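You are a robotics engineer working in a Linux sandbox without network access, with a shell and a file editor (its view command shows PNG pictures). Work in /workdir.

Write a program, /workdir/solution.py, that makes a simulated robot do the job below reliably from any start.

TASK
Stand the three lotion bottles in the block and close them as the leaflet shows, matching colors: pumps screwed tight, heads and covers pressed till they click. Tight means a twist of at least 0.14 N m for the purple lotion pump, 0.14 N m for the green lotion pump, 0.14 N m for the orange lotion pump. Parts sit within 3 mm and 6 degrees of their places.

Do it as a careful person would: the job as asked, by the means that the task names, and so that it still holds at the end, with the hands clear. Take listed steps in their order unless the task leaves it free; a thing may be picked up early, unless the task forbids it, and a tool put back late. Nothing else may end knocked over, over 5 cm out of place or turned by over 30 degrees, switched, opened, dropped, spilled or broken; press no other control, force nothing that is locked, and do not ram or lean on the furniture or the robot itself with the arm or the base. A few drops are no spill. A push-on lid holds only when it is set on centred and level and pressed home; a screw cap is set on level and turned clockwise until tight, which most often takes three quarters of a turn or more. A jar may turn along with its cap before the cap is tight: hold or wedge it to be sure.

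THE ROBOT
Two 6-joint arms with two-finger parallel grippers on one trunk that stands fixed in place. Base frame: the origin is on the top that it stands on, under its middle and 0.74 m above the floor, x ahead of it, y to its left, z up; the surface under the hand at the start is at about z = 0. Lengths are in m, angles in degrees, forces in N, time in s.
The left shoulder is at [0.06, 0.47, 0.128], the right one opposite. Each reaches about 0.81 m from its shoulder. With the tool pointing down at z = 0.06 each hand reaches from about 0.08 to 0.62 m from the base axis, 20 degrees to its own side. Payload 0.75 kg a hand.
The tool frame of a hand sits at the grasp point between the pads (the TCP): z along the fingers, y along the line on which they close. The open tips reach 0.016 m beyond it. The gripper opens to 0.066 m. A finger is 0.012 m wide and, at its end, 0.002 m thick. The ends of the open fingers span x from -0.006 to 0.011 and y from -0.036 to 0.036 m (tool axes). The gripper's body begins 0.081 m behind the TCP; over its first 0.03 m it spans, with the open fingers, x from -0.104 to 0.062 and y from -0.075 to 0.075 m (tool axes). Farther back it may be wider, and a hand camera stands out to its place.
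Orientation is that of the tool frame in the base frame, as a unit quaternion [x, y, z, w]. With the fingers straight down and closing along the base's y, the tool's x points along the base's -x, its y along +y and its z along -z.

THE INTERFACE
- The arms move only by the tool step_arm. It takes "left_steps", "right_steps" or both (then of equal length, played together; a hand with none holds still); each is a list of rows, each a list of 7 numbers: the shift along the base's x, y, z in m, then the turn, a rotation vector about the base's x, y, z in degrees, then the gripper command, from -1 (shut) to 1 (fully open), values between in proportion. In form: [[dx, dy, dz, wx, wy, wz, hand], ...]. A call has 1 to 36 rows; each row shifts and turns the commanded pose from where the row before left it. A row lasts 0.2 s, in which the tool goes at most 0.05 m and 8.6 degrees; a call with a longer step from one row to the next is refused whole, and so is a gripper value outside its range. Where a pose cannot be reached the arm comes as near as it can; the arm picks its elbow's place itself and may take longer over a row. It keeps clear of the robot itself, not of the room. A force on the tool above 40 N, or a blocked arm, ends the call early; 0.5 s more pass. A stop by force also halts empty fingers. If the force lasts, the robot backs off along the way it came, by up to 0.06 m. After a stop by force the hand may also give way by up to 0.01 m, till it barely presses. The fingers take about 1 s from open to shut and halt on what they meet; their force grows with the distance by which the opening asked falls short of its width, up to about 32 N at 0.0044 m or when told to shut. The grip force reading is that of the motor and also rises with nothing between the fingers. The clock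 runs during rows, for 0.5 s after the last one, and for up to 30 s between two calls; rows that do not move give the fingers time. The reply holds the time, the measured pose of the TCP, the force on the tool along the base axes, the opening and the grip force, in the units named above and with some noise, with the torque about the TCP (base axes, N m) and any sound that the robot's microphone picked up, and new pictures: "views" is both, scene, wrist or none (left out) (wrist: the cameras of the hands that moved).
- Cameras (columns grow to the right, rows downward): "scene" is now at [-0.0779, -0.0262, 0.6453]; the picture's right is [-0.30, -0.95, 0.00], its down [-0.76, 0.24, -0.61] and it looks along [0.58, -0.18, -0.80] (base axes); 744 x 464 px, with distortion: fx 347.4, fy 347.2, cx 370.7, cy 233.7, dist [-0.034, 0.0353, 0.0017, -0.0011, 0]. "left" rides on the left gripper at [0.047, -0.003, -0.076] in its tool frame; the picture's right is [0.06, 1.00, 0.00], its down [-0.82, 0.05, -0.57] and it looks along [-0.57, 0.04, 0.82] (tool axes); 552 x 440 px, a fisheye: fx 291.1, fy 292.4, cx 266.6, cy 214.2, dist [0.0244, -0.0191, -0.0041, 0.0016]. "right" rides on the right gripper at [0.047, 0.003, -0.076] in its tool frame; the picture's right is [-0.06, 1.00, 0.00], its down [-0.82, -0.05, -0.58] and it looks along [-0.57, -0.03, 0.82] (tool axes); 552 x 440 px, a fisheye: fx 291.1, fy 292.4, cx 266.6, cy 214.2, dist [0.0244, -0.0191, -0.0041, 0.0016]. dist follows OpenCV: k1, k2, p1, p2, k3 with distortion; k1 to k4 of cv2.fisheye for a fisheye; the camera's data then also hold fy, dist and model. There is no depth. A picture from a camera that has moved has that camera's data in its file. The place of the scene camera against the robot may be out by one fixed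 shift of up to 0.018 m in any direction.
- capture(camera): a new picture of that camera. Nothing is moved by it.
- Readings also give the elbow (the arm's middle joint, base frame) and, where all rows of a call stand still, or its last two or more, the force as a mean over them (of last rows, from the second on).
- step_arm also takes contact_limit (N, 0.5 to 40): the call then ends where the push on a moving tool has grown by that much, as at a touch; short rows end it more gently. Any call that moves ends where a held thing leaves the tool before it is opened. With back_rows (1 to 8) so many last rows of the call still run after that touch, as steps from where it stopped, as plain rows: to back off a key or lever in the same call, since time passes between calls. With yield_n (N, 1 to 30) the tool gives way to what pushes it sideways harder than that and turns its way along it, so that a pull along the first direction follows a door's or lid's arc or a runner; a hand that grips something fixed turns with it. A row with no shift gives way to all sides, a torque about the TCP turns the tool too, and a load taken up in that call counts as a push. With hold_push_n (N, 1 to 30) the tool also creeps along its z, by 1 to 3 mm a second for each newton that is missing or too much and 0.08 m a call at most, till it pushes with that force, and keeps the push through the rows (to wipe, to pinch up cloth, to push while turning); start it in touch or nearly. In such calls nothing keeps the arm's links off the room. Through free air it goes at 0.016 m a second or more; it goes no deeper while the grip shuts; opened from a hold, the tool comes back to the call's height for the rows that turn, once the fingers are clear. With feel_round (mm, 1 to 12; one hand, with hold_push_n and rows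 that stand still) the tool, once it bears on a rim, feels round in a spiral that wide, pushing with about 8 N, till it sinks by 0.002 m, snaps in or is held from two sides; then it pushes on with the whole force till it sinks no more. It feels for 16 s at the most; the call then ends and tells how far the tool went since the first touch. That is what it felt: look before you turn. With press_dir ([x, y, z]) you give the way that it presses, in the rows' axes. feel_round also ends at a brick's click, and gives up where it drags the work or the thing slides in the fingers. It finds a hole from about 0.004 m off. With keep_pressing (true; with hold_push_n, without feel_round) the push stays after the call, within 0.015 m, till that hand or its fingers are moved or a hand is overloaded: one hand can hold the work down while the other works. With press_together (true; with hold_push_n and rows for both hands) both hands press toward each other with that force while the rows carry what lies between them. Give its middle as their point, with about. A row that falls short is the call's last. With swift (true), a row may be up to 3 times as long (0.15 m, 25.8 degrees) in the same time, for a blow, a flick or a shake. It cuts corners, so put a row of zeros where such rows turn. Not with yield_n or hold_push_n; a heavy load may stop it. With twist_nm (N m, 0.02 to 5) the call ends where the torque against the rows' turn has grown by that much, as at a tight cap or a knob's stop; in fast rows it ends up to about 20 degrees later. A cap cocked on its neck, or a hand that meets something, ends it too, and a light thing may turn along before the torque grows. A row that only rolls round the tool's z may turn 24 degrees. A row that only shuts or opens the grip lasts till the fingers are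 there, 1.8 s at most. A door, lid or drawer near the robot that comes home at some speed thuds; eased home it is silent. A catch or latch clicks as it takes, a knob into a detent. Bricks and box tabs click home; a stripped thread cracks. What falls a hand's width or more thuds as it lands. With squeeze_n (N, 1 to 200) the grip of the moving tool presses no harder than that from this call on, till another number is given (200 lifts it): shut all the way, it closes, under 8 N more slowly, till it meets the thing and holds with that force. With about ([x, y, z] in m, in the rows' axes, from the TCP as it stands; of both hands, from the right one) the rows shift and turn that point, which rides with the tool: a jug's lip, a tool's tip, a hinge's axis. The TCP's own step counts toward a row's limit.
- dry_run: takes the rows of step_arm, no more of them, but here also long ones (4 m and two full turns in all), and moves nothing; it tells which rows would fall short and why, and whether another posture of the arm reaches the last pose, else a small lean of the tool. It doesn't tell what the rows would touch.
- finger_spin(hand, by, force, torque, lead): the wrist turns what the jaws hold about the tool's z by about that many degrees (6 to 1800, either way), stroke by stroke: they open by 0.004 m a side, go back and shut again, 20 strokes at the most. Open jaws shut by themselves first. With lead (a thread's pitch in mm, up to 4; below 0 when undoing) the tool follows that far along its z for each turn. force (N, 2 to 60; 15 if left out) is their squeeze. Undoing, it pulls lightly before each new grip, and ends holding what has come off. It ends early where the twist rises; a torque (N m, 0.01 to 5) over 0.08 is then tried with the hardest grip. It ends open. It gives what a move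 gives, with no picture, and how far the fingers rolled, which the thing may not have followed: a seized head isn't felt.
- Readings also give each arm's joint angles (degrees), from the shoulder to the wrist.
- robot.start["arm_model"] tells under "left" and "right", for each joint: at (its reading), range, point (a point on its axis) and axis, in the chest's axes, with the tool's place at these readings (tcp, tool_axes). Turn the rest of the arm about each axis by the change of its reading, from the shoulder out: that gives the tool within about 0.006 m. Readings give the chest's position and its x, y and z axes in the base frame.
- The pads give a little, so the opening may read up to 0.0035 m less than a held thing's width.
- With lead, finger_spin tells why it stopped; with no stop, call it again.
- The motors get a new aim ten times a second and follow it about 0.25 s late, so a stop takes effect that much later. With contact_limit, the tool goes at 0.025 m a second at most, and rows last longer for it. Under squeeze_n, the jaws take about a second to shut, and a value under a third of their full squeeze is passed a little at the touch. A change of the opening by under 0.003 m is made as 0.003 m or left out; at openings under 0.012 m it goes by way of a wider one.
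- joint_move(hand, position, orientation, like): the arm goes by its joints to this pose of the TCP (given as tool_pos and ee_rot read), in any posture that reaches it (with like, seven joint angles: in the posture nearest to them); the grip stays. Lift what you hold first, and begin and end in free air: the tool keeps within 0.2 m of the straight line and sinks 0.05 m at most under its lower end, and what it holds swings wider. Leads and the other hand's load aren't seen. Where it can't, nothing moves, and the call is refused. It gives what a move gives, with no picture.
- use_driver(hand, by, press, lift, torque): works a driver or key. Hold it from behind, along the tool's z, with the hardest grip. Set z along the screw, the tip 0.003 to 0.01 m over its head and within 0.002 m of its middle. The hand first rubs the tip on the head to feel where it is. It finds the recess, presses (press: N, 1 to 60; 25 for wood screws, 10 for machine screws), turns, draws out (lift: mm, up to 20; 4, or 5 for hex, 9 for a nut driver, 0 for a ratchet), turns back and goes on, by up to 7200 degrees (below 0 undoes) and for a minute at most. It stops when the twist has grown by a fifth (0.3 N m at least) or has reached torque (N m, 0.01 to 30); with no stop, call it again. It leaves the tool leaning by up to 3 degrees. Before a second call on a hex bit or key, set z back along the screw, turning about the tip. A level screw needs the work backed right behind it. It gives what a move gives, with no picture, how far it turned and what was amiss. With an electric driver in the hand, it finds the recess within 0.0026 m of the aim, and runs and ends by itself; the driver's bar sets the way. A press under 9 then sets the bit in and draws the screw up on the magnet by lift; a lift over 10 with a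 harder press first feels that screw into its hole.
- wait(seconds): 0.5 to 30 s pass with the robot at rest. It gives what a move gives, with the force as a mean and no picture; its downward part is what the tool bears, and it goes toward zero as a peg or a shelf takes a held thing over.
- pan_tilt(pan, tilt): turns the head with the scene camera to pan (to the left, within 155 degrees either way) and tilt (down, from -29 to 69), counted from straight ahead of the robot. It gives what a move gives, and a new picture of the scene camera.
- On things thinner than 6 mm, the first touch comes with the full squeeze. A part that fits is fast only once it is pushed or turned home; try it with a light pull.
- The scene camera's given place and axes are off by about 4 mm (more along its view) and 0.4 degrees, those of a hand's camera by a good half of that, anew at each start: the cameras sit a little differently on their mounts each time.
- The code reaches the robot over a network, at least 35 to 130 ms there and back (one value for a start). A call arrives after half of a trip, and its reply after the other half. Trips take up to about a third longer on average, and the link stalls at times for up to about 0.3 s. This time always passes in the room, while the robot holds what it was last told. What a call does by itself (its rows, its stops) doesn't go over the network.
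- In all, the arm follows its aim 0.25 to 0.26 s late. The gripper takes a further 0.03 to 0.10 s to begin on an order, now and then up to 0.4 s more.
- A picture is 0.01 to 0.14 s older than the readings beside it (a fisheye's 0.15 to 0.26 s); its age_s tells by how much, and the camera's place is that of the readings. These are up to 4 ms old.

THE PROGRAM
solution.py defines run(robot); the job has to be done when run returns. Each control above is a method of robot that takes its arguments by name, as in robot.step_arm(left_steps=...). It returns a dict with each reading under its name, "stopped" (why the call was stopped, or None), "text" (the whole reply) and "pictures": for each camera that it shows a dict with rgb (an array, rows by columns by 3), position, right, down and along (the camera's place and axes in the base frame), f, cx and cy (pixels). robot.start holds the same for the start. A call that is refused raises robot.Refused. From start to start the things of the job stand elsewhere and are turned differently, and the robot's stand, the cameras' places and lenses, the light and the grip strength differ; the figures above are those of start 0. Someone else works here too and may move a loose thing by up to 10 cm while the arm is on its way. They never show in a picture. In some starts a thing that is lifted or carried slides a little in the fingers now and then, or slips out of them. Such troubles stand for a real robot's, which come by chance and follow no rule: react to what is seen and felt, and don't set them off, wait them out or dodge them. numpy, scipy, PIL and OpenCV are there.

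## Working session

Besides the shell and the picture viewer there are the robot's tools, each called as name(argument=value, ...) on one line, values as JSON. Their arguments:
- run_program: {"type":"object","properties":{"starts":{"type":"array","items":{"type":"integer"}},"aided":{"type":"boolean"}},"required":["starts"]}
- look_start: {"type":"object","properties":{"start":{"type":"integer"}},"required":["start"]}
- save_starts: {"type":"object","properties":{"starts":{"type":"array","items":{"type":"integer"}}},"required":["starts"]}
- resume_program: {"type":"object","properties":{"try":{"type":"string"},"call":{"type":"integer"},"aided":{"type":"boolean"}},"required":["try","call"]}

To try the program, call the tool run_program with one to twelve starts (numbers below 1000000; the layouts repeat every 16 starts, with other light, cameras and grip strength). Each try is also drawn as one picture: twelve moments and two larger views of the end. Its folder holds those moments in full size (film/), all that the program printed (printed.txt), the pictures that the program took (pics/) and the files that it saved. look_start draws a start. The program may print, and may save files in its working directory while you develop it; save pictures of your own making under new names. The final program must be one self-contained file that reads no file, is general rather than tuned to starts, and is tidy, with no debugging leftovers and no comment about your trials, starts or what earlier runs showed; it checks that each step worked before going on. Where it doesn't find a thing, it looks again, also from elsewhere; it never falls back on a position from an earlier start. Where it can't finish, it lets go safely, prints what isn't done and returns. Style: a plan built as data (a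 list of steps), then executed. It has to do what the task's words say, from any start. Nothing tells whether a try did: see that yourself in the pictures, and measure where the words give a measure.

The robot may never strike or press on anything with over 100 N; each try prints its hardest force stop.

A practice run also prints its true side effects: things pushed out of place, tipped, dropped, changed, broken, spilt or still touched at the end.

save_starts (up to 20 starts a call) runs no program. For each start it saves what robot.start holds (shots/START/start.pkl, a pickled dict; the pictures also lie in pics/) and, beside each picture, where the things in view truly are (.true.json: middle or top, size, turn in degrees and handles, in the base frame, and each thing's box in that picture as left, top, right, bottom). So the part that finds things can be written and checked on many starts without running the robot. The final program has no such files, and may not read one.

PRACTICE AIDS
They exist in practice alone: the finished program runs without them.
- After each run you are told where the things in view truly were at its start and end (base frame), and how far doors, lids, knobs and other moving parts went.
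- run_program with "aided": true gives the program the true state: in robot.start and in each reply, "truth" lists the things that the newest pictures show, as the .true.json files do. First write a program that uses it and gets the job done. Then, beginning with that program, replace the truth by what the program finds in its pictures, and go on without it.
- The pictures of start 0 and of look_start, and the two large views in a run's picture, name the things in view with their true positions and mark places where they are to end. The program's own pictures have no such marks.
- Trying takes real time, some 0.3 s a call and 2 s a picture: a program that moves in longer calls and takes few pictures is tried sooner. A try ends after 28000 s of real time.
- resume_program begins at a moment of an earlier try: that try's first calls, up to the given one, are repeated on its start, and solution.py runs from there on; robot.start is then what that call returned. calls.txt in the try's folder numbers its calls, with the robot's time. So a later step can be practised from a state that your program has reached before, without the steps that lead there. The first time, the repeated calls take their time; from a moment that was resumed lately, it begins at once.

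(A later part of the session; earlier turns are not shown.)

View /workdir/runs/002_start3/pics/000_scene.png

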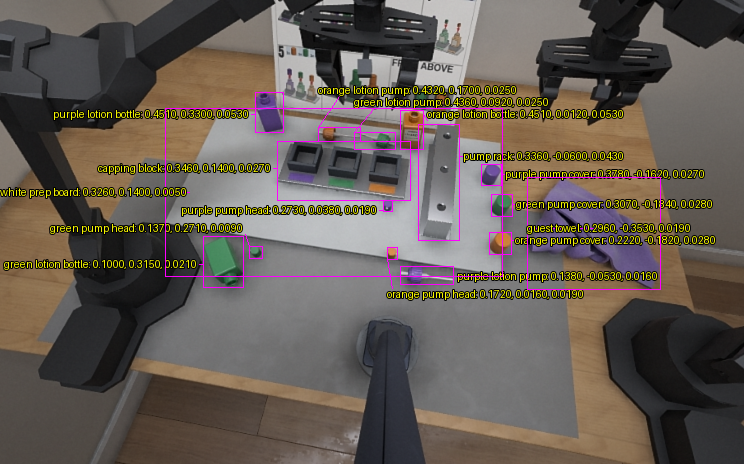

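View /workdir/tmp/a.png

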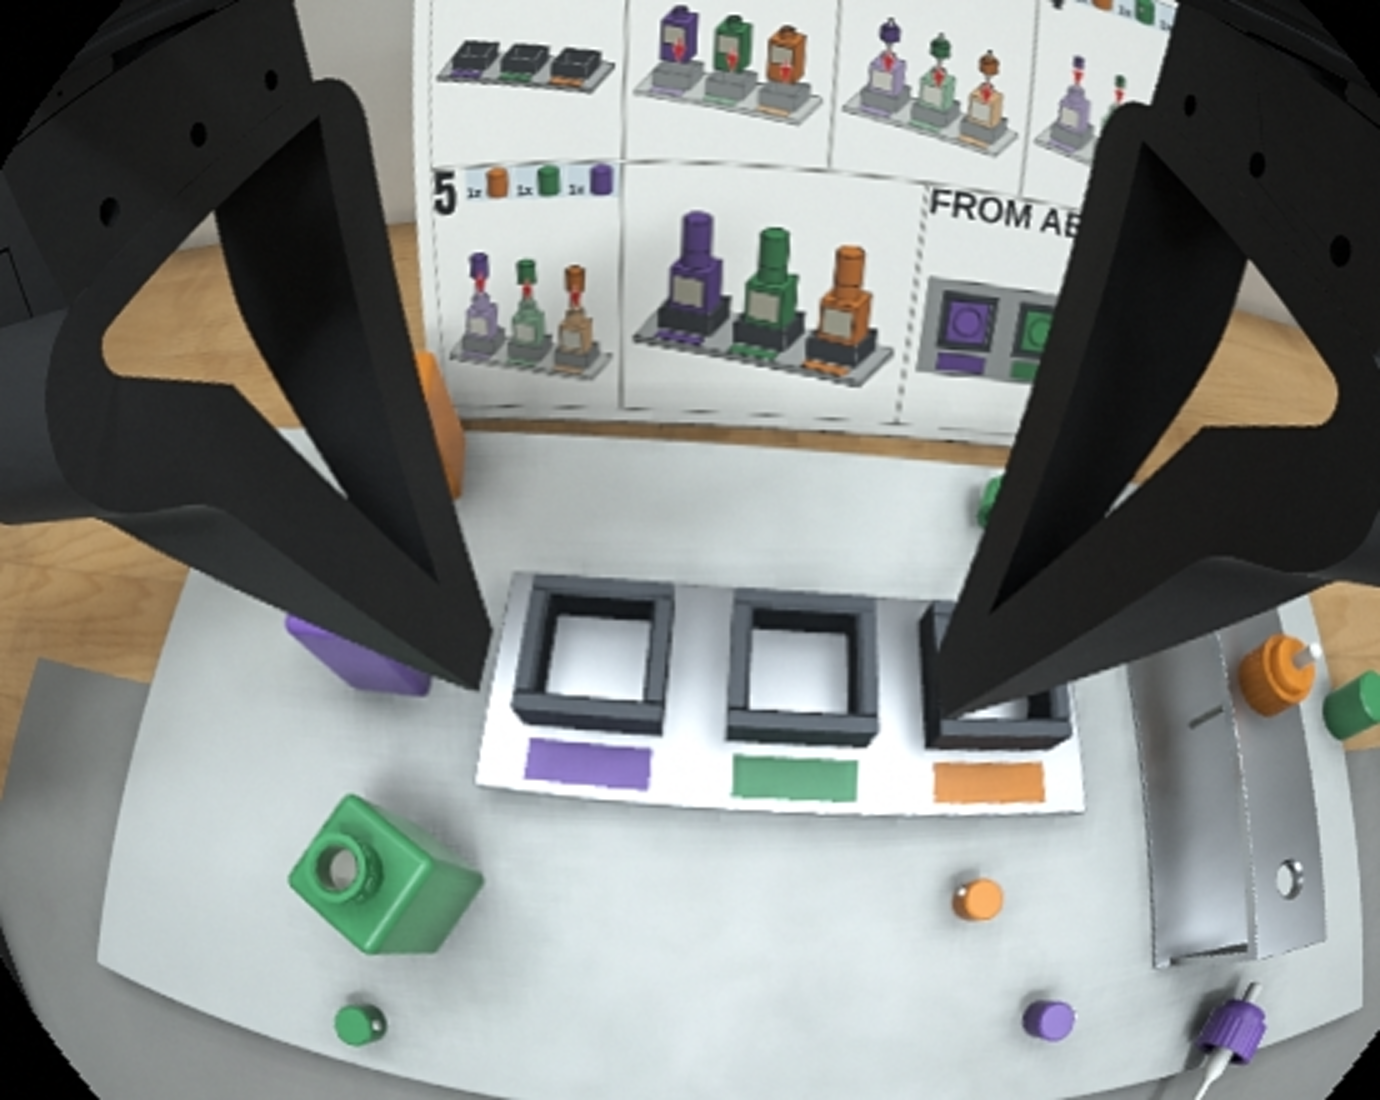

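```bash
cd /workdir; mkdir -p dev; cat > dev/geo.py <<'EOF'
import numpy as np, json, pickle, cv2
from scipy.spatial.transform import Rotation as Rot
from scipy.optimize import least_squares
def camR(c):
    R=np.array([c['right'],c['down'],c['along']],float).T
    u,s,vt=np.linalg.svd(R); return u@vt
def proj_c(c,Pc):
    Pc=np.atleast_2d(Pc); d=c['dist']
    if c['model']=='fisheye':
        r=np.hypot(Pc[:,0],Pc[:,1])+1e-12; th=np.arctan2(r,Pc[:,2]); t2=th*th
        td=th*(1+t2*(d[0]+t2*(d[1]+t2*(d[2]+t2*d[3]))))
        x=Pc[:,0]/r*td; y=Pc[:,1]/r*td
    else:
        a=Pc[:,0]/Pc[:,2]; b=Pc[:,1]/Pc[:,2]; r2=a*a+b*b
        k=1+r2*(d[0]+r2*(d[1]+r2*d[4]))
        x=a*k+2*d[2]*a*b+d[3]*(r2+2*a*a); y=b*k+d[2]*(r2+2*b*b)+2*d[3]*a*b
    return np.stack([c['f']*x+c['cx'],c['fy']*y+c['cy']],1)
def proj(c,P,R=None,p=None):
    if R is None: R=camR(c); p=np.array(c['position'])
    return proj_c(c,(np.atleast_2d(P)-p)@R)
def corners(t):
    s=np.array(t['size'])/2
    C=np.array([[a,b,c] for a in(-1,1) for b in(-1,1) for c in(-1,1)])*s
    return C@Rot.from_euler('z',t['yaw'],degrees=True).as_matrix().T+np.array(t['centre'])
EOF
cat > dev/t1.py <<'EOF'
from geo import *
np.set_printoptions(precision=1,suppress=True,linewidth=200)
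for cam in ['scene','left','right']:
  for i in range(16):
    c=json.load(open(f'../shots/{i}/pics/000_{cam}.json'))
    T=[t for t in json.load(open(f'../shots/{i}/pics/000_{cam}.true.json'))['things'] if t.get('tilt',1)==0 and ('head' in t['name'] or 'cover' in t['name'] or 'bottle' in t['name'] or 'block' in t['name'])]
    R0=camR(c);p0=np.array(c['position'])
    def res(x):
        R=Rot.from_rotvec(x[:3]).as_matrix()@R0; p=p0+x[3:]
        out=[]
        for t in T:
            uv=proj(c,corners(t),R,p)
            b=np.r_[uv.min(0),uv.max(0)]
            d=b-t['box']
            out+= [(d[0]+d[2])/2,(d[1]+d[3])/2]
        return np.array(out)
    if len(T)<4: continue
    r=least_squares(res,np.zeros(6),loss='soft_l1')
    print(cam,i,len(T),np.degrees(r.x[:3]),r.x[3:]*1000,'rms0 %.1f rms %.2f'%(np.sqrt(np.mean(res(np.zeros(6))**2)),np.sqrt(np.mean(r.fun**2))), c['f'],c['cx'],c['cy'])
EOF
cd dev; python3 t1.py
```

```text
scene 0 9 [ 0.9 -0.9  0. ] [-12.2 -12.9 -17.4] rms0 3.0 rms 0.61 347.4 370.7 233.7
scene 1 10 [ 1.2  0.1 -0.1] [ -0.5 -17.4  -4. ] rms0 2.0 rms 0.58 329.3 370.7 233.7
scene 2 9 [ 1.3 -0.1 -0.1] [  3.  -13.2  -8.4] rms0 1.5 rms 0.40 365.5 370.7 233.7
scene 3 9 [ 0.6 -1.1  0.4] [-10.9  -6.3 -13.7] rms0 1.7 rms 0.54 351.7 370.7 233.7
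scene 4 9 [ 1.1 -0.9  0.1] [-13.8  -4.1  -8.4] rms0 3.2 rms 0.62 314.9 370.7 233.7
scene 5 9 [ 1.6 -1.   0.4] [-10.1 -11.8 -25.8] rms0 3.9 rms 0.61 347.0 370.7 233.7
scene 6 9 [ 0.6 -0.2 -0.1] [ 2.3 -8.  -0.3] rms0 1.8 rms 0.51 313.6 370.7 233.7
scene 7 9 [ 0.9 -0.3 -0.3] [-2.1 -7.6 -5.8] rms0 1.1 rms 0.66 311.5 370.7 233.7
scene 8 7 [ 1.  -0.7  0.2] [ -1.8 -12.6 -27.6] rms0 2.7 rms 0.37 327.4 370.7 233.7
scene 9 8 [0.7 0.1 0. ] [-5.3 -9.9  2.3] rms0 1.8 rms 0.80 374.2 370.7 233.7
scene 10 10 [ 0.4 -0.3  0.2] [ 0.8 -8.2 -9.1] rms0 1.3 rms 0.67 298.0 370.7 233.7
scene 11 8 [ 0.5  0.3 -0.1] [-1.8 -9.7 -2.3] rms0 3.0 rms 0.61 367.2 370.7 233.7
scene 12 9 [ 0.6  0.7 -0.2] [ 5.5 -3.5 -4. ] rms0 2.8 rms 0.58 370.8 370.7 233.7
scene 13 10 [ 0.5 -0.2 -0.1] [-4.6 -4.6 -9.1] rms0 2.1 rms 0.74 337.7 370.7 233.7
scene 14 10 [1.3 0.  0.5] [ -3.3 -14.6  -3.6] rms0 2.4 rms 0.61 381.3 370.7 233.7
scene 15 10 [ 0.2 -0.1  0.3] [  2.2  -7.6 -14. ] rms0 2.3 rms 0.43 291.4 370.7 233.7
left 0 9 [-2.3  6.   0. ] [ 5.2 10.3 18.3] rms0 16.6 rms 5.28 291.1 266.6 214.2Traceback (most recent call last):
  File "/workdir/dev/t1.py", line 18, in <module>
    r=least_squares(res,np.zeros(6),loss='soft_l1')
    return func(*args, **kwargs)
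    vector_fun = VectorFunction(
        fun_wrapped,
    ...<6 lines>...
        workers=workers
    )
    self._update_fun()
    ~~~~~~~~~~~~~~~~^^
    self.f = self.fun_wrapped(xp_copy(self.x))
             ~~~~~~~~~~~~~~~~^^^^^^^^^^^^^^^^^
    return np.atleast_1d(self.fun(x))
                         ~~~~~~~~^^^
    return self.f(x, *self.args, **self.kwargs)
           ~~~~~~^^^^^^^^^^^^^^^^^^^^^^^^^^^^^^
  File "/workdir/dev/t1.py", line 14, in res
    d=b-t['box']
        ~^^^^^^^
KeyError: 'box'
```

```bash
cd /workdir; cat > dev/base0.py <<'EOF'
import numpy as np, pickle, time, os
from scipy.spatial.transform import Rotation as Rot
np.set_printoptions(precision=4,suppress=True,linewidth=200)
class Rec:
    def __init__(s,robot):
        s.r=robot; s.log=[('start',{},robot.start)]; s.last=dict(robot.start)
        s.cmd={h:s.pose(h) for h in('left','right')}; s.grip={'left':1.,'right':1.}
    def pose(s,h):
        return np.array(s.last[h+'_tool_pos'],float),Rot.from_quat(s.last[h+'_ee_rot'])
    def call(s,name,**kw):
        t=time.time()
        try: r=getattr(s.r,name)(**kw)
        except s.r.Refused as e:
            print('REFUSED',name,e); return None
        s.log.append((name,kw,r))
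        s.last.update(r)
        return r
    def go(s,h,p,R=None,grip=None,speed=.03,still=0,**kw):
        p0,R0=s.cmd[h]
        if R is None: R=R0
        if grip is not None: s.grip[h]=grip
        dp=np.array(p)-p0; w=(R*R0.inv()).as_rotvec(degrees=True)
        n=int(max(1,np.ceil(np.linalg.norm(dp)/speed),np.ceil(np.linalg.norm(w)/8)))
        rows=[list(dp/n)+list(w/n)+[s.grip[h]]]*n+[[0]*6+[s.grip[h]]]*still
        while rows:
            r=s.call('step_arm',**{h+'_steps':rows[:36]},**kw); rows=rows[36:]
        s.cmd[h]=(np.array(p,float),R)
        q,Q=s.pose(h)
        print(h,'t=%.1f'%r['time'],'cmd',np.array(p),'err mm',(q-p)*1000,'rot',(Q*R.inv()).as_rotvec(degrees=True).round(1),'F',r[h+'_force'],r[h+'_torque'],'w',r[h+'_gripper_width'],r[h+'_gripper_force'],r['stopped'])
        return r
    def save(s):
        pickle.dump(s.log,open('log.pkl','wb'))
def down(yaw=0,pitch=0,roll=0):
    return Rot.from_euler('z',yaw,degrees=True)*Rot.from_euler('y',-pitch,degrees=True)*Rot.from_euler('x',roll,degrees=True)*Rot.from_quat([0,1,0,0])
EOF
cat dev/base0.py > solution.py; cat >> solution.py <<'EOF'
def run(robot):
    s=Rec(robot)
    print(os.getcwd(), [a for a in dir(robot) if not a.startswith('_')])
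    t=time.time()
    r=s.go('left',[.30,.0,.24],down(0,30),views='wrist'); print(r['text']); print(r.keys())
    s.go('left',[.40,.08,.22],down(0,45),views='wrist')
    s.go('left',[.40,-.06,.22],down(0,45),views='wrist')
    s.go('left',[.44,.0,.14],down(0,35),views='wrist')
    s.go('left',[.40,.0,.24],down(0,0))
    for p,R in [([.346,.07,.12],down(0)),([.346,.07,.20],down(0)),([.346,.07,.12],down(0)),([.346,.07,.16],down(-45)),([.346,.07,.16],down(-90)),([.346,.07,.16],down(-135)),([.346,.07,.16],down(45)),([.346,.07,.16],down(0)),
        ([.346,.03,.16],down(-55,30)),([.346,.03,.16],down(-55,0)),([.346,.03,.16],down(-55,-15)),([.346,.03,.16],down(-55,0)),([.25,.14,.14],down(0)),([.187,.158,.06],down(0))]:
        s.go('left',p,R,still=2)
        s.call('wait',seconds=.5)
        r=s.call('capture',camera='left')
    print(r['text'],r.keys())
    s.go('left',[.187,.158,.2],down(0))
    s.go('left',[.25,.4,.25],down(0))
    r=s.call('pan_tilt',pan=0,tilt=50); print(r['text'])
    for p,R in [([.166,-.206,.07],down(0)),([.166,-.206,.07],down(90)),([.166,-.206,.16],down(0)),([.31,-.21,.14],down(0)),([.336,-.21,.18],down(40)),([.346,-.095,.16],down(0)),([.346,-.095,.16],down(50)),([.42,-.09,.11],down(0)),([.42,-.09,.2],down(0)),([.45,-.35,.2],down(0)),([.45,-.35,.06],down(0)),([.45,-.35,.2],down(0))]:
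        s.go('right',p,R,still=2)
        s.call('wait',seconds=.5)
        r=s.call('capture',camera='right')
    print(time.time()-t)
    s.save()
EOF
```

```text
(no output)
```

run_program(starts=[0], aided=true)

```text
start 0: the program ran to its end; ended at 102 s after 86 calls; force stops 1, the hardest at 47 N; side effects: none; picture: runs/003_start0/film.png
truly, at the start (base frame, m): capping block middle [0.346, -0.01, 0.027], turned -90.0 degrees; purple lotion bottle middle [0.354, 0.173, 0.053], turned 0.0 degrees; green lotion bottle middle [0.25, 0.14, 0.053], turned 152.0 degrees; orange lotion bottle middle [0.455, 0.184, 0.053], turned 101.0 degrees; purple lotion pump middle [0.166, -0.206, 0.025], turned -126.0 degrees; purple pump head middle [0.206, -0.121, 0.019], turned 6.0 degrees; purple pump cover middle [0.508, -0.35, 0.015], turned -123.0 degrees; green lotion pump middle [0.429, -0.111, 0.025], turned -112.0 degrees; green pump head middle [0.187, 0.158, 0.019], turned 15.0 degrees; green pump cover middle [0.34, -0.339, 0.028], turned -132.0 degrees; orange lotion pump middle [0.336, -0.21, 0.066], turned -90.0 degrees; orange pump head middle [0.26, -0.088, 0.019], turned 154.0 degrees; orange pump cover middle [0.076, -0.173, 0.018], turned -45.0 degrees; white prep board middle [0.326, -0.01, 0.005], turned -90.0 degrees; pump rack middle [0.336, -0.21, 0.043], turned -90.0 degrees; capping leaflet middle [0.599, -0.013, 0.133], turned -89.0 degrees
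truly, at the end (base frame, m): capping block middle [0.346, -0.01, 0.027], turned -90.0 degrees; purple lotion bottle middle [0.354, 0.173, 0.053], turned 0.0 degrees; green lotion bottle middle [0.251, 0.133, 0.053], turned 137.0 degrees; orange lotion bottle middle [0.455, 0.184, 0.053], turned 101.0 degrees; purple lotion pump middle [0.166, -0.206, 0.026], turned -126.0 degrees; purple pump head middle [0.206, -0.121, 0.019], turned 6.0 degrees; purple pump cover middle [0.508, -0.35, 0.015], turned -123.0 degrees; green lotion pump middle [0.429, -0.111, 0.025], turned -112.0 degrees; green pump head middle [0.187, 0.158, 0.019], turned 15.0 degrees; green pump cover middle [0.34, -0.339, 0.028], turned -132.0 degrees; orange lotion pump middle [0.336, -0.21, 0.066], turned -90.0 degrees; orange pump head middle [0.26, -0.088, 0.019], turned 154.0 degrees; orange pump cover middle [0.076, -0.173, 0.018], turned -45.0 degrees; pump rack middle [0.336, -0.21, 0.043], turned -90.0 degrees; guest towel middle [0.296, -0.503, 0.019], its own corners [[0.24, -0.394, 0.003], [0.224, -0.532, 0.019], [0.186, -0.612, 0.007], [0.314, -0.406, 0.05]], 33% lying open; capping leaflet middle [0.599, -0.013, 0.133], turned -89.0 degrees
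 0.1 None
time: 58.9
left_tool_pos: [0.3176, 0.3798, 0.2763]
left_ee_rot: [-0.036, 0.982, -0.065, 0.172]
left_force: [0.9, -1.1, -2.6]
left_torque: [-0.04, -0.13, 0.01]
left_gripper_width: 0.0659
left_gripper_force: 0.2
left_joint angles: [19.5, -29.5, 0.0, 111.1, -0.3, 77.3, 23.8]
left_elbow: [-0.031, 0.5021, 0.418]
right_tool_pos: [0.312, -0.2777, 0.3372]
right_ee_rot: [-0.002, 1.0, -0.004, -0.006]
right_force: [0.1, 0.0, -0.2]
right_torque: [0.01, 0.03, -0.02]
right_gripper_width: 0.0659
right_gripper_force: 0.1
right_joint angles: [37.3, -3.8, 0.0, 73.1, 0.1, 111.6, 37.1]
right_elbow: [0.0909, -0.4461, 0.431]
chest position: [0.0, -0.0, 0.1279]
chest axes: [[1.0, 0.0, 0.0], [0.0, 1.0, 0.0], [0.0, 0.0, 1.0]]
head pan, tilt: [0.0, 50.1]
stops so far: 1, the hardest at 47 N
right t=62.1 cmd [ 0.166 -0.206  0.07 ] err mm [ 1.  -1.5  4.6] rot [ 0.3 -0.3  0. ] F [0.1, 0.0, 2.7] [-0.06, 0.05, -0.01] w 0.0659 0.0 None
right t=66.6 cmd [ 0.166 -0.206  0.07 ] err mm [-2.5 -2.2  2.3] rot [0.4 0.6 0. ] F [0.1, 0.1, 0.7] [0.05, -0.07, 0.01] w 0.0659 0.1 None
right t=71.2 cmd [ 0.166 -0.206  0.16 ] err mm [-1.9 -3.7 -5.7] rot [-1.4  0.3  0.3] F [0.7, -0.1, -2.9] [0.08, -0.02, 0.0] w 0.0659 0.0 None
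right t=74.3 cmd [ 0.31 -0.21  0.14] err mm [-3.8 -3.2  1.4] rot [-0.3  0.1  0.2] F [-3.1, -2.9, -2.1] [-0.04, 0.03, -0.01] w 0.0659 0.1 None
right t=77.4 cmd [ 0.336 -0.21   0.18 ] err mm [-4.1 -3.  -0.3] rot [-0.1  0.3  0.1] F [-3.2, -2.5, -2.3] [0.08, -0.07, 0.0] w 0.0659 0.0 None
right t=80.5 cmd [ 0.346 -0.095  0.16 ] err mm [-3.8 -3.5 -3. ] rot [-0.5  0.1  0.1] F [-3.2, -5.0, -2.4] [0.09, -0.07, 0.01] w 0.0659 0.2 None
right t=84.0 cmd [ 0.346 -0.095  0.16 ] err mm [-3.7 -2.6 -1.9] rot [-0.   0.6  0.1] F [-1.4, -2.1, 0.2] [-0.03, 0.1, -0.03] w 0.0659 0.0 None
right t=87.6 cmd [ 0.42 -0.09  0.11] err mm [-5.8 -3.1 -3.5] rot [-0.6  0.3  0.3] F [-4.9, -4.9, -1.5] [0.02, 0.01, 0.04] w 0.0659 0.1 None
right t=90.6 cmd [ 0.42 -0.09  0.2 ] err mm [-2.2 -0.4 -1.4] rot [-0.5  0.2  0.1] F [-6.6, -7.2, -4.1] [0.08, -0.06, -0.01] w 0.0659 0.2 None
right t=94.5 cmd [ 0.45 -0.35  0.2 ] err mm [ 1.4 -2.2 -8.8] rot [-0.3  1.5  0.1] F [6.4, 2.7, 1.4] [-0.03, 0.1, -0.02] w 0.0659 0.0 None
right t=97.6 cmd [ 0.45 -0.35  0.06] err mm [-1.6 -2.5  4.8] rot [ 0.3 -0.5  0.2] F [0.9, 0.3, 3.0] [-0.05, 0.09, 0.03] w 0.0659 0.1 None
right t=100.7 cmd [ 0.45 -0.35  0.2 ] err mm [ -2.7  -1.7 -12.7] rot [-0.5  1.9  0.1] F [-0.7, 0.6, -2.6] [0.01, -0.11, 0.03] w 0.0659 0.0 None
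87.18757843971252
```

```bash
cd /workdir; ls runs/003_start0 runs/003_start0/pics | head -60; grep -v -E "^(left_|right_|chest|time:|head pan)" runs/003_start0/printed.txt | cut -c1-400 | head -60; head -20 runs/003_start0/calls.txt
```

```text
runs/003_start0:
calls.txt
film
film.png
log.pkl
pics
printed.txt
solution.py

runs/003_start0/pics:
000_left.json
000_left.png
000_right.json
000_right.png
000_scene.json
000_scene.png
001_left.json
001_left.png
002_left.json
002_left.png
003_left.json
003_left.png
004_left.json
004_left.png
009_left.json
009_left.png
013_left.json
013_left.png
016_left.json
016_left.png
020_left.json
020_left.png
023_left.json
023_left.png
027_left.json
027_left.png
031_left.json
031_left.png
034_left.json
034_left.png
038_left.json
038_left.png
041_left.json
041_left.png
045_left.json
045_left.png
048_left.json
048_left.png
052_left.json
052_left.png
055_left.json
055_left.png
059_scene.json
059_scene.png
062_right.json
062_right.png
066_right.json
066_right.png
070_right.json
070_right.png
/workdir/runs/003_start0 ['Refused', 'start']
left t=1.5 cmd [0.3  0.   0.24] err mm [ -0.4  -2.4 -12.5] rot [ 1.7  0.8 -0.6] F [2.7, -8.3, 2.4] [0.06, 0.04, 0.04] w 0.0659 0.1 None
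left joints allow a turn about the tool's z of: [240.0, -100.0]
dict_keys(['stopped', 'text', 'time', 'left_tool_pos', 'left_ee_rot', 'left_force', 'left_torque', 'left_gripper_width', 'left_gripper_force', 'left_joint angles', 'left_elbow', 'right_tool_pos', 'right_ee_rot', 'right_force', 'right_torque', 'right_gripper_width', 'right_gripper_force', 'right_joint angles', 'right_elbow', "left joints allow a turn about the tool's z of", 'chest position', 'chest
left t=3.0 cmd [0.4  0.08 0.22] err mm [-1.2 -4.  -8.4] rot [ 1.3  1.1 -0.8] F [2.7, -5.3, 1.5] [0.06, 0.1, 0.06] w 0.0659 0.1 None
left t=4.6 cmd [ 0.4  -0.06  0.22] err mm [-1.7  5.7 -0.1] rot [ 0.4 -0.  -1.1] F [-1.6, 4.2, -1.0] [-0.07, -0.09, -0.03] w 0.0659 0.1 None
left t=6.1 cmd [0.44 0.   0.14] err mm [ -2.    8.4 -20.8] rot [ 1.8  1.2 -0.8] F [1.9, -4.2, -1.5] [0.1, 0.0, 0.05] w 0.0659 0.1 None
left t=7.4 cmd [0.4  0.   0.24] err mm [ 17.3   5.2 -45.4] rot [ -0.9 -17.8  -0.2] F [-2.8, 2.8, -0.6] [-0.09, -0.1, 0.01] w 0.0659 0.1 None
left t=9.5 cmd [0.346 0.07  0.12 ] err mm [ 17.6   8.9 -59.8] rot [  0.7 -16.6  -0.3] F [2.7, -4.4, -0.7] [0.09, 0.06, 0.02] w 0.0659 0.1 None
left t=12.2 cmd [0.346 0.07  0.2  ] err mm [ 17.6   8.5 -65.5] rot [  1.1 -16.4  -0.3] F [-0.7, 1.2, -2.7] [-0.1, -0.03, -0.02] w 0.0659 0.1 None
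left t=14.9 cmd [0.346 0.07  0.12 ] err mm [ 17.4   7.9 -42. ] rot [ -0.9 -17.6  -0.2] F [-0.5, -0.6, 1.9] [0.08, 0.06, 0.03] w 0.0659 0.1 None
left t=18.2 cmd [0.346 0.07  0.16 ] err mm [ 16.2   9.1 -63.1] rot [-11.3 -10.1   0. ] F [-1.1, -1.0, -2.7] [-0.08, -0.12, 0.01] w 0.0659 0.1 None
left t=21.5 cmd [0.346 0.07  0.16 ] err mm [ 16.4   8.5 -46.1] rot [-17.4   1.6  -0. ] F [-3.7, 3.9, -1.7] [-0.07, -0.15, 0.04] w 0.0659 0.1 None
left t=24.8 cmd [0.346 0.07  0.16 ] err mm [ 16.    8.6 -46.1] rot [-11.2  14.3   0. ] F [-4.3, 4.4, -1.0] [-0.03, -0.05, 0.03] w 0.0659 0.2 None
left t=31.6 cmd [0.346 0.07  0.16 ] err mm [ 17.2   8.3 -45.8] rot [ 12.5 -13.1  -0.6] F [-3.8, 6.4, -0.8] [-0.08, -0.07, -0.03] w 0.0659 0.0 None
left t=34.9 cmd [0.346 0.07  0.16 ] err mm [ 17.4   6.6 -60.4] rot [  0.9 -17.   -0.2] F [3.4, -5.3, 0.2] [0.11, 0.0, 0.03] w 0.0659 0.1 None
left t=38.6 cmd [0.346 0.03  0.16 ] err mm [ 17.6   7.8 -59.8] rot [-13.4  -8.2  -0.7] F [2.2, -3.4, -0.6] [0.09, 0.06, -0.04] w 0.0659 0.1 None
left t=41.5 cmd [0.346 0.03  0.16 ] err mm [ 18.   10.4 -46.3] rot [-14.8  -8.9   0.1] F [-2.1, 4.9, -0.2] [-0.04, -0.01, -0.01] w 0.0659 0.1 None
left t=44.0 cmd [0.346 0.03  0.16 ] err mm [ 17.9   9.1 -47.2] rot [-14.6  -8.8   0.2] F [-4.0, 6.5, -2.3] [-0.13, -0.06, 0.02] w 0.0659 0.0 None
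left t=46.6 cmd [0.346 0.03  0.16 ] err mm [ 17.2   7.4 -62. ] rot [-13.2  -7.6   0.1] F [3.0, -6.1, 1.1] [0.14, 0.04, -0.01] w 0.0659 0.0 None
left t=50.1 cmd [0.25 0.14 0.14] err mm [ 19.6   4.8 -49.5] rot [ -0.5 -17.4   0. ] F [3.8, -4.6, 0.4] [-0.17, 0.0, -0.01] w 0.0659 0.2 None
left t=52.6 cmd [0.187 0.158 0.06 ] err mm [ 66.4 -18.4  29.6] rot [ -7.7 -21.2   4.3] F [0.3, 1.3, 0.9] [-0.17, -0.03, -0.02] w 0.0659 0.0 stopped in row 4 (left hand): the force on the tool passed its limit at 47 N (the readings are from after the stop); the commanded pose is now the measured one
taken dict_keys(['stopped', 'text', 'taken', 'truth', 'pictures'])
left t=55.3 cmd [0.187 0.158 0.2  ] err mm [ 66.5 -20.2  17.9] rot [ -6.1 -20.6   3.9] F [0.7, 1.2, -3.0] [-0.07, -0.06, 0.0] w 0.0659 0.1 None
left t=57.7 cmd [0.25 0.4  0.25] err mm [ 67.4 -20.9  25.7] rot [ -7.4 -19.8   4.2] F [0.0, 0.1, -2.8] [0.01, -0.12, 0.03] w 0.0659 0.1 None
stops so far: 1, the hardest at 47 N
right t=62.1 cmd [ 0.166 -0.206  0.07 ] err mm [ 1.  -1.5  4.6] rot [ 0.3 -0.3  0. ] F [0.1, 0.0, 2.7] [-0.06, 0.05, -0.01] w 0.0659 0.0 None
right t=66.6 cmd [ 0.166 -0.206  0.07 ] err mm [-2.5 -2.2  2.3] rot [0.4 0.6 0. ] F [0.1, 0.1, 0.7] [0.05, -0.07, 0.01] w 0.0659 0.1 None
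right t=71.2 cmd [ 0.166 -0.206  0.16 ] err mm [-1.9 -3.7 -5.7] rot [-1.4  0.3  0.3] F [0.7, -0.1, -2.9] [0.08, -0.02, 0.0] w 0.0659 0.0 None
right t=74.3 cmd [ 0.31 -0.21  0.14] err mm [-3.8 -3.2  1.4] rot [-0.3  0.1  0.2] F [-3.1, -2.9, -2.1] [-0.04, 0.03, -0.01] w 0.0659 0.1 None
right t=77.4 cmd [ 0.336 -0.21   0.18 ] err mm [-4.1 -3.  -0.3] rot [-0.1  0.3  0.1] F [-3.2, -2.5, -2.3] [0.08, -0.07, 0.0] w 0.0659 0.0 None
right t=80.5 cmd [ 0.346 -0.095  0.16 ] err mm [-3.8 -3.5 -3. ] rot [-0.5  0.1  0.1] F [-3.2, -5.0, -2.4] [0.09, -0.07, 0.01] w 0.0659 0.2 None
right t=84.0 cmd [ 0.346 -0.095  0.16 ] err mm [-3.7 -2.6 -1.9] rot [-0.   0.6  0.1] F [-1.4, -2.1, 0.2] [-0.03, 0.1, -0.03] w 0.0659 0.0 None
right t=87.6 cmd [ 0.42 -0.09  0.11] err mm [-5.8 -3.1 -3.5] rot [-0.6  0.3  0.3] F [-4.9, -4.9, -1.5] [0.02, 0.01, 0.04] w 0.0659 0.1 None
right t=90.6 cmd [ 0.42 -0.09  0.2 ] err mm [-2.2 -0.4 -1.4] rot [-0.5  0.2  0.1] F [-6.6, -7.2, -4.1] [0.08, -0.06, -0.01] w 0.0659 0.2 None
right t=94.5 cmd [ 0.45 -0.35  0.2 ] err mm [ 1.4 -2.2 -8.8] rot [-0.3  1.5  0.1] F [6.4, 2.7, 1.4] [-0.03, 0.1, -0.02] w 0.0659 0.0 None
right t=97.6 cmd [ 0.45 -0.35  0.06] err mm [-1.6 -2.5  4.8] rot [ 0.3 -0.5  0.2] F [0.9, 0.3, 3.0] [-0.05, 0.09, 0.03] w 0.0659 0.1 None
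right t=100.7 cmd [ 0.45 -0.35  0.2 ] err mm [ -2.7  -1.7 -12.7] rot [-0.5  1.9  0.1] F [-0.7, 0.6, -2.6] [0.01, -0.11, 0.03] w 0.0659 0.0 None
87.18757843971252
1 1.5 s step_arm
2 3.0 s step_arm
3 4.6 s step_arm
4 6.1 s step_arm
5 7.4 s step_arm
6 9.5 s step_arm
7 10.5 s wait
8 10.6 s capture
9 12.2 s step_arm
10 13.2 s wait
11 13.3 s capture
12 14.9 s step_arm
13 16.0 s wait
14 16.0 s capture
15 18.2 s step_arm
16 19.3 s wait
17 19.3 s capture
18 21.5 s step_arm
19 22.6 s wait
20 22.6 s capture
```

View /workdir/runs/003_start0/film.png

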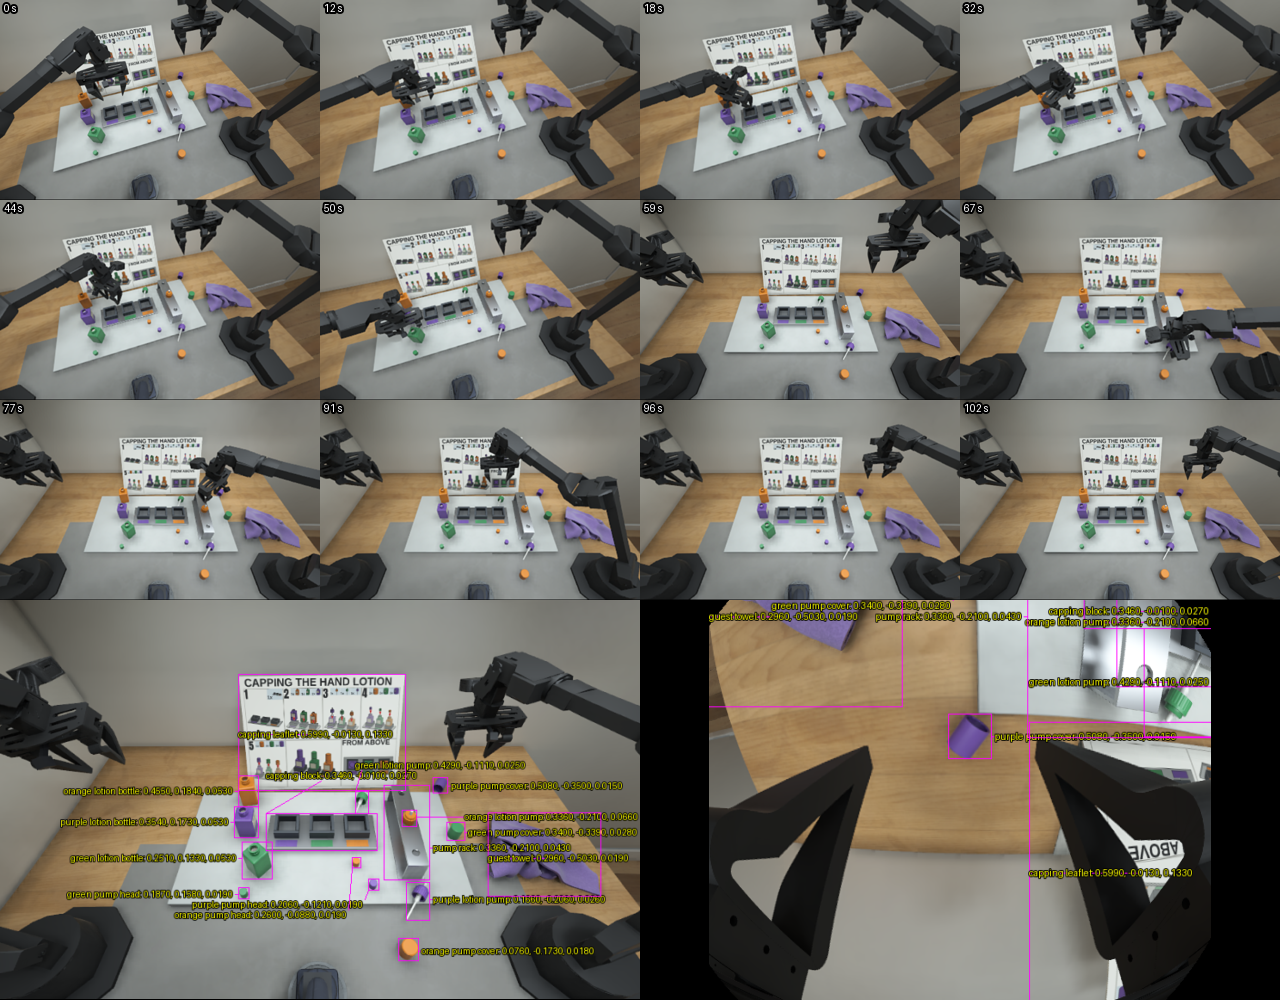

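```bash
cd /workdir; python3 -c "
import pickle
L=pickle.load(open('runs/003_start0/log.pkl','rb'))
print(L[1][2].keys())
for i in (4,5,7,8): print(i,L[i][0],'\n',L[i][2]['text'][:1500],'\n')
print(L[8][2]['truth'])
"
python3 -c "
import cv2,numpy as np
ims=[cv2.resize(cv2.rotate(cv2.imread(f'runs/003_start0/pics/00{i}_left.png'),cv2.ROTATE_180),None,fx=1.7,fy=1.7,interpolation=cv2.INTER_CUBIC) for i in (1,2,3,4)]
cv2.imwrite('tmp/a.png',np.vstack([np.hstack(ims[:2]),np.hstack(ims[2:])]))"
```

```text
dict_keys(['stopped', 'text', 'time', 'left_tool_pos', 'left_ee_rot', 'left_force', 'left_torque', 'left_gripper_width', 'left_gripper_force', 'left_joint angles', 'left_elbow', 'right_tool_pos', 'right_ee_rot', 'right_force', 'right_torque', 'right_gripper_width', 'right_gripper_force', 'right_joint angles', 'right_elbow', "left joints allow a turn about the tool's z of", 'chest position', 'chest axes', 'head pan, tilt', 'truth', 'pictures'])
4 step_arm 
 time: 6.1
left_tool_pos: [0.438, 0.0084, 0.1192]
left_ee_rot: [0.011, 0.957, 0.013, 0.291]
left_force: [1.9, -4.2, -1.5]
left_torque: [0.1, 0.0, 0.05]
left_gripper_width: 0.0659
left_gripper_force: 0.1
left_joint angles: [60.2, 39.9, 0.0, 56.7, -31.8, 69.2, 66.7]
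left_elbow: [0.1781, 0.2628, 0.32]
right_tool_pos: [0.312, -0.278, 0.3376]
right_ee_rot: [-0.002, 1.0, -0.003, -0.005]
right_force: [-0.5, -0.8, -1.2]
right_torque: [0.04, -0.07, 0.01]
right_gripper_width: 0.0659
right_gripper_force: 0.1
right_joint angles: [37.2, -3.9, 0.0, 73.3, 0.1, 111.4, 37.1]
right_elbow: [0.0911, -0.4468, 0.4312]
left joints allow a turn about the tool's z of: [240.0, -100.0]
chest position: [0.0, -0.0, 0.1279]
chest axes: [[1.0, 0.0, 0.0], [0.0, 1.0, 0.0], [0.0, 0.0, 1.0]]
head pan, tilt: [-17.7, 52.7] 

5 step_arm 
 time: 7.4
left_tool_pos: [0.4173, 0.0052, 0.1946]
left_ee_rot: [0.002, 0.988, -0.008, 0.155]
left_force: [-2.8, 2.8, -0.6]
left_torque: [-0.09, -0.1, 0.01]
left_gripper_width: 0.0659
left_gripper_force: 0.1
left_joint angles: [57.3, 51.9, 0.0, 14.8, -14.7, 102.3, 52.5]
left_elbow: [0.2071, 0.2399, 0.2661]
left hand out of reach, approached as far as the arm can: row 3 (row 3: the arm is stretched; short by 0.011 m and 4.0 degrees)
right_tool_pos: [0.312, -0.2781, 0.3375]
right_ee_rot: [-0.002, 1.0, -0.003, -0.005]
right_force: [-1.2, -0.9, -1.2]
right_torque: [0.12, 0.0, -0.01]
right_gripper_width: 0.0659
right_gripper_force: 0.0
right_joint angles: [37.2, -3.9, 0.0, 73.2, 0.1, 111.5, 37.1]
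right_elbow: [0.0909, -0.4461, 0.431]
left joints allow a turn about the tool's z of: [220.0, -120.0]
chest position: [0.0, -0.0, 0.1279]
chest axes: [[1.0, 0.0, 0.0], [0.0, 1.0, 0.0], [0.0, 0.0, 1.0]]
head pan, tilt: [-17.7, 52.7] 

7 wait 
 time: 10.5
left_tool_pos: [0.3633, 0.0789, 0.0602]
left_ee_rot: [0.003, 0.99, 0.006, 0.144]
left_force: [3.1, -4.5, -0.9]
left_mean force: [3.71, -5.02, -0.15]
left_torque: [0.06, 0.09, 0.04]
left_gripper_width: 0.0659
left_gripper_force: 0.1
left_joint angles: [57.9, 26.8, 0.0, 86.3, -16.6, 59.7, 65.0]
left_elbow: [0.16, 0.31, 0.3689]
right_tool_pos: [0.312, -0.278, 0.3376]
right_ee_rot: [-0.002, 1.0, -0.003, -0.005]
right_force: [-0.1, -0.8, -1.5]
right_mean force: [-0.77, -0.42, -1.09]
right_torque: [0.04, -0.04, 0.04]
right_gripper_width: 0.0659
right_gripper_force: 0.1
right_joint angles: [37.3, -3.9, 0.0, 73.2, 0.1, 111.5, 37.1]
right_elbow: [0.0909, -0.4461, 0.431]
chest position: [0.0, -0.0, 0.1279]
chest axes: [[1.0, 0.0, 0.0], [0.0, 1.0, 0.0], [0.0, 0.0, 1.0]]
head pan, tilt: [-17.7, 52.7] 

8 capture 
 taken 

[{'name': 'capping block', 'centre': [0.346, -0.01, 0.027], 'size': [0.264, 0.1, 0.034], 'yaw': -90.0, 'tilt': 0, 'foot_top_z': [0.01, 0.044]}, {'name': 'purple lotion bottle', 'centre': [0.354, 0.173, 0.053], 'size': [0.042, 0.042, 0.085], 'yaw': 0.0, 'tilt': 0, 'foot_top_z': [0.01, 0.095]}, {'name': 'green lotion bottle', 'centre': [0.25, 0.14, 0.053], 'size': [0.042, 0.042, 0.085], 'yaw': 152.0, 'tilt': 0, 'foot_top_z': [0.01, 0.095]}, {'name': 'orange lotion bottle', 'centre': [0.455, 0.184, 0.053], 'size': [0.042, 0.042, 0.085], 'yaw': 101.0, 'tilt': 0, 'foot_top_z': [0.01, 0.095]}, {'name': 'purple lotion pump', 'centre': [0.166, -0.206, 0.026], 'size': [0.03, 0.03, 0.095], 'yaw': -126.0, 'tilt': 90, 'foot_top_z':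 [0.008, 0.044]}, {'name': 'purple pump head', 'centre': [0.206, -0.121, 0.019], 'size': [0.017, 0.017, 0.017], 'yaw': 6.0, 'tilt': 0, 'foot_top_z': [0.011, 0.028]}, {'name': 'purple pump cover', 'centre': [0.508, -0.35, 0.015], 'size': [0.03, 0.03, 0.034], 'yaw': -123.0, 'tilt': 89, 'foot_top_z': [-0.007, 0.037]}, {'name': 'green lotion pump', 'centre': [0.429, -0.111, 0.025], 'size': [0.03, 0.03, 0.095], 'yaw': -112.0, 'tilt': 90, 'foot_top_z': [0.007, 0.043]}, {'name': 'green pump head', 'centre': [0.187, 0.158, 0.019], 'size': [0.017, 0.017, 0.017], 'yaw': 15.0, 'tilt': 0, 'foot_top_z': [0.011, 0.028]}, {'name': 'green pump cover', 'centre': [0.34, -0.339, 0.028], 'size': [0.03, 0.03, 0.034], 'yaw': -132.0, 'tilt': 0, 'foot_top_z': [0.01, 0.045]}, {'name': 'orange lotion pump', 'centre': [0.336, -0.21, 0.066], 'size': [0.03, 0.03, 0.095], 'yaw': -90.0, 'tilt': 0, 'foot_top_z': [0.018, 0.113]}, {'name': 'orange pump head', 'centre': [0.26, -0.088, 0.019], 'size': [0.017, 0.017, 0.017], 'yaw': 154.0, 'tilt': 0, 'foot_top_z': [0.01, 0.027]}, {'name': 'orange pump cover', 'centre': [0.076, -0.173, 0.018], 'size': [0.03, 0.03, 0.034], 'yaw': -45.0, 'tilt': 0, 'foot_top_z': [0.0, 0.035]}, {'name': 'white prep board', 'centre': [0.326, -0.01, 0.005], 'size': [0.66, 0.32, 0.01], 'yaw': -90.0, 'tilt': 0, 'foot_top_z': [0.0, 0.011]}, {'name': 'capping leaflet', 'centre': [0.599, -0.013, 0.133], 'size': [0.42, 0.193, 0.265], 'yaw': -89.0, 'tilt': 0, 'foot_top_z': [0.0, 0.265]}, {'name': 'pump rack', 'centre': [0.336, -0.21, 0.043], 'size': [0.06, 0.23, 0.066], 'yaw': -90.0, 'tilt': 0, 'foot_top_z': [0.01, 0.076]}]
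```

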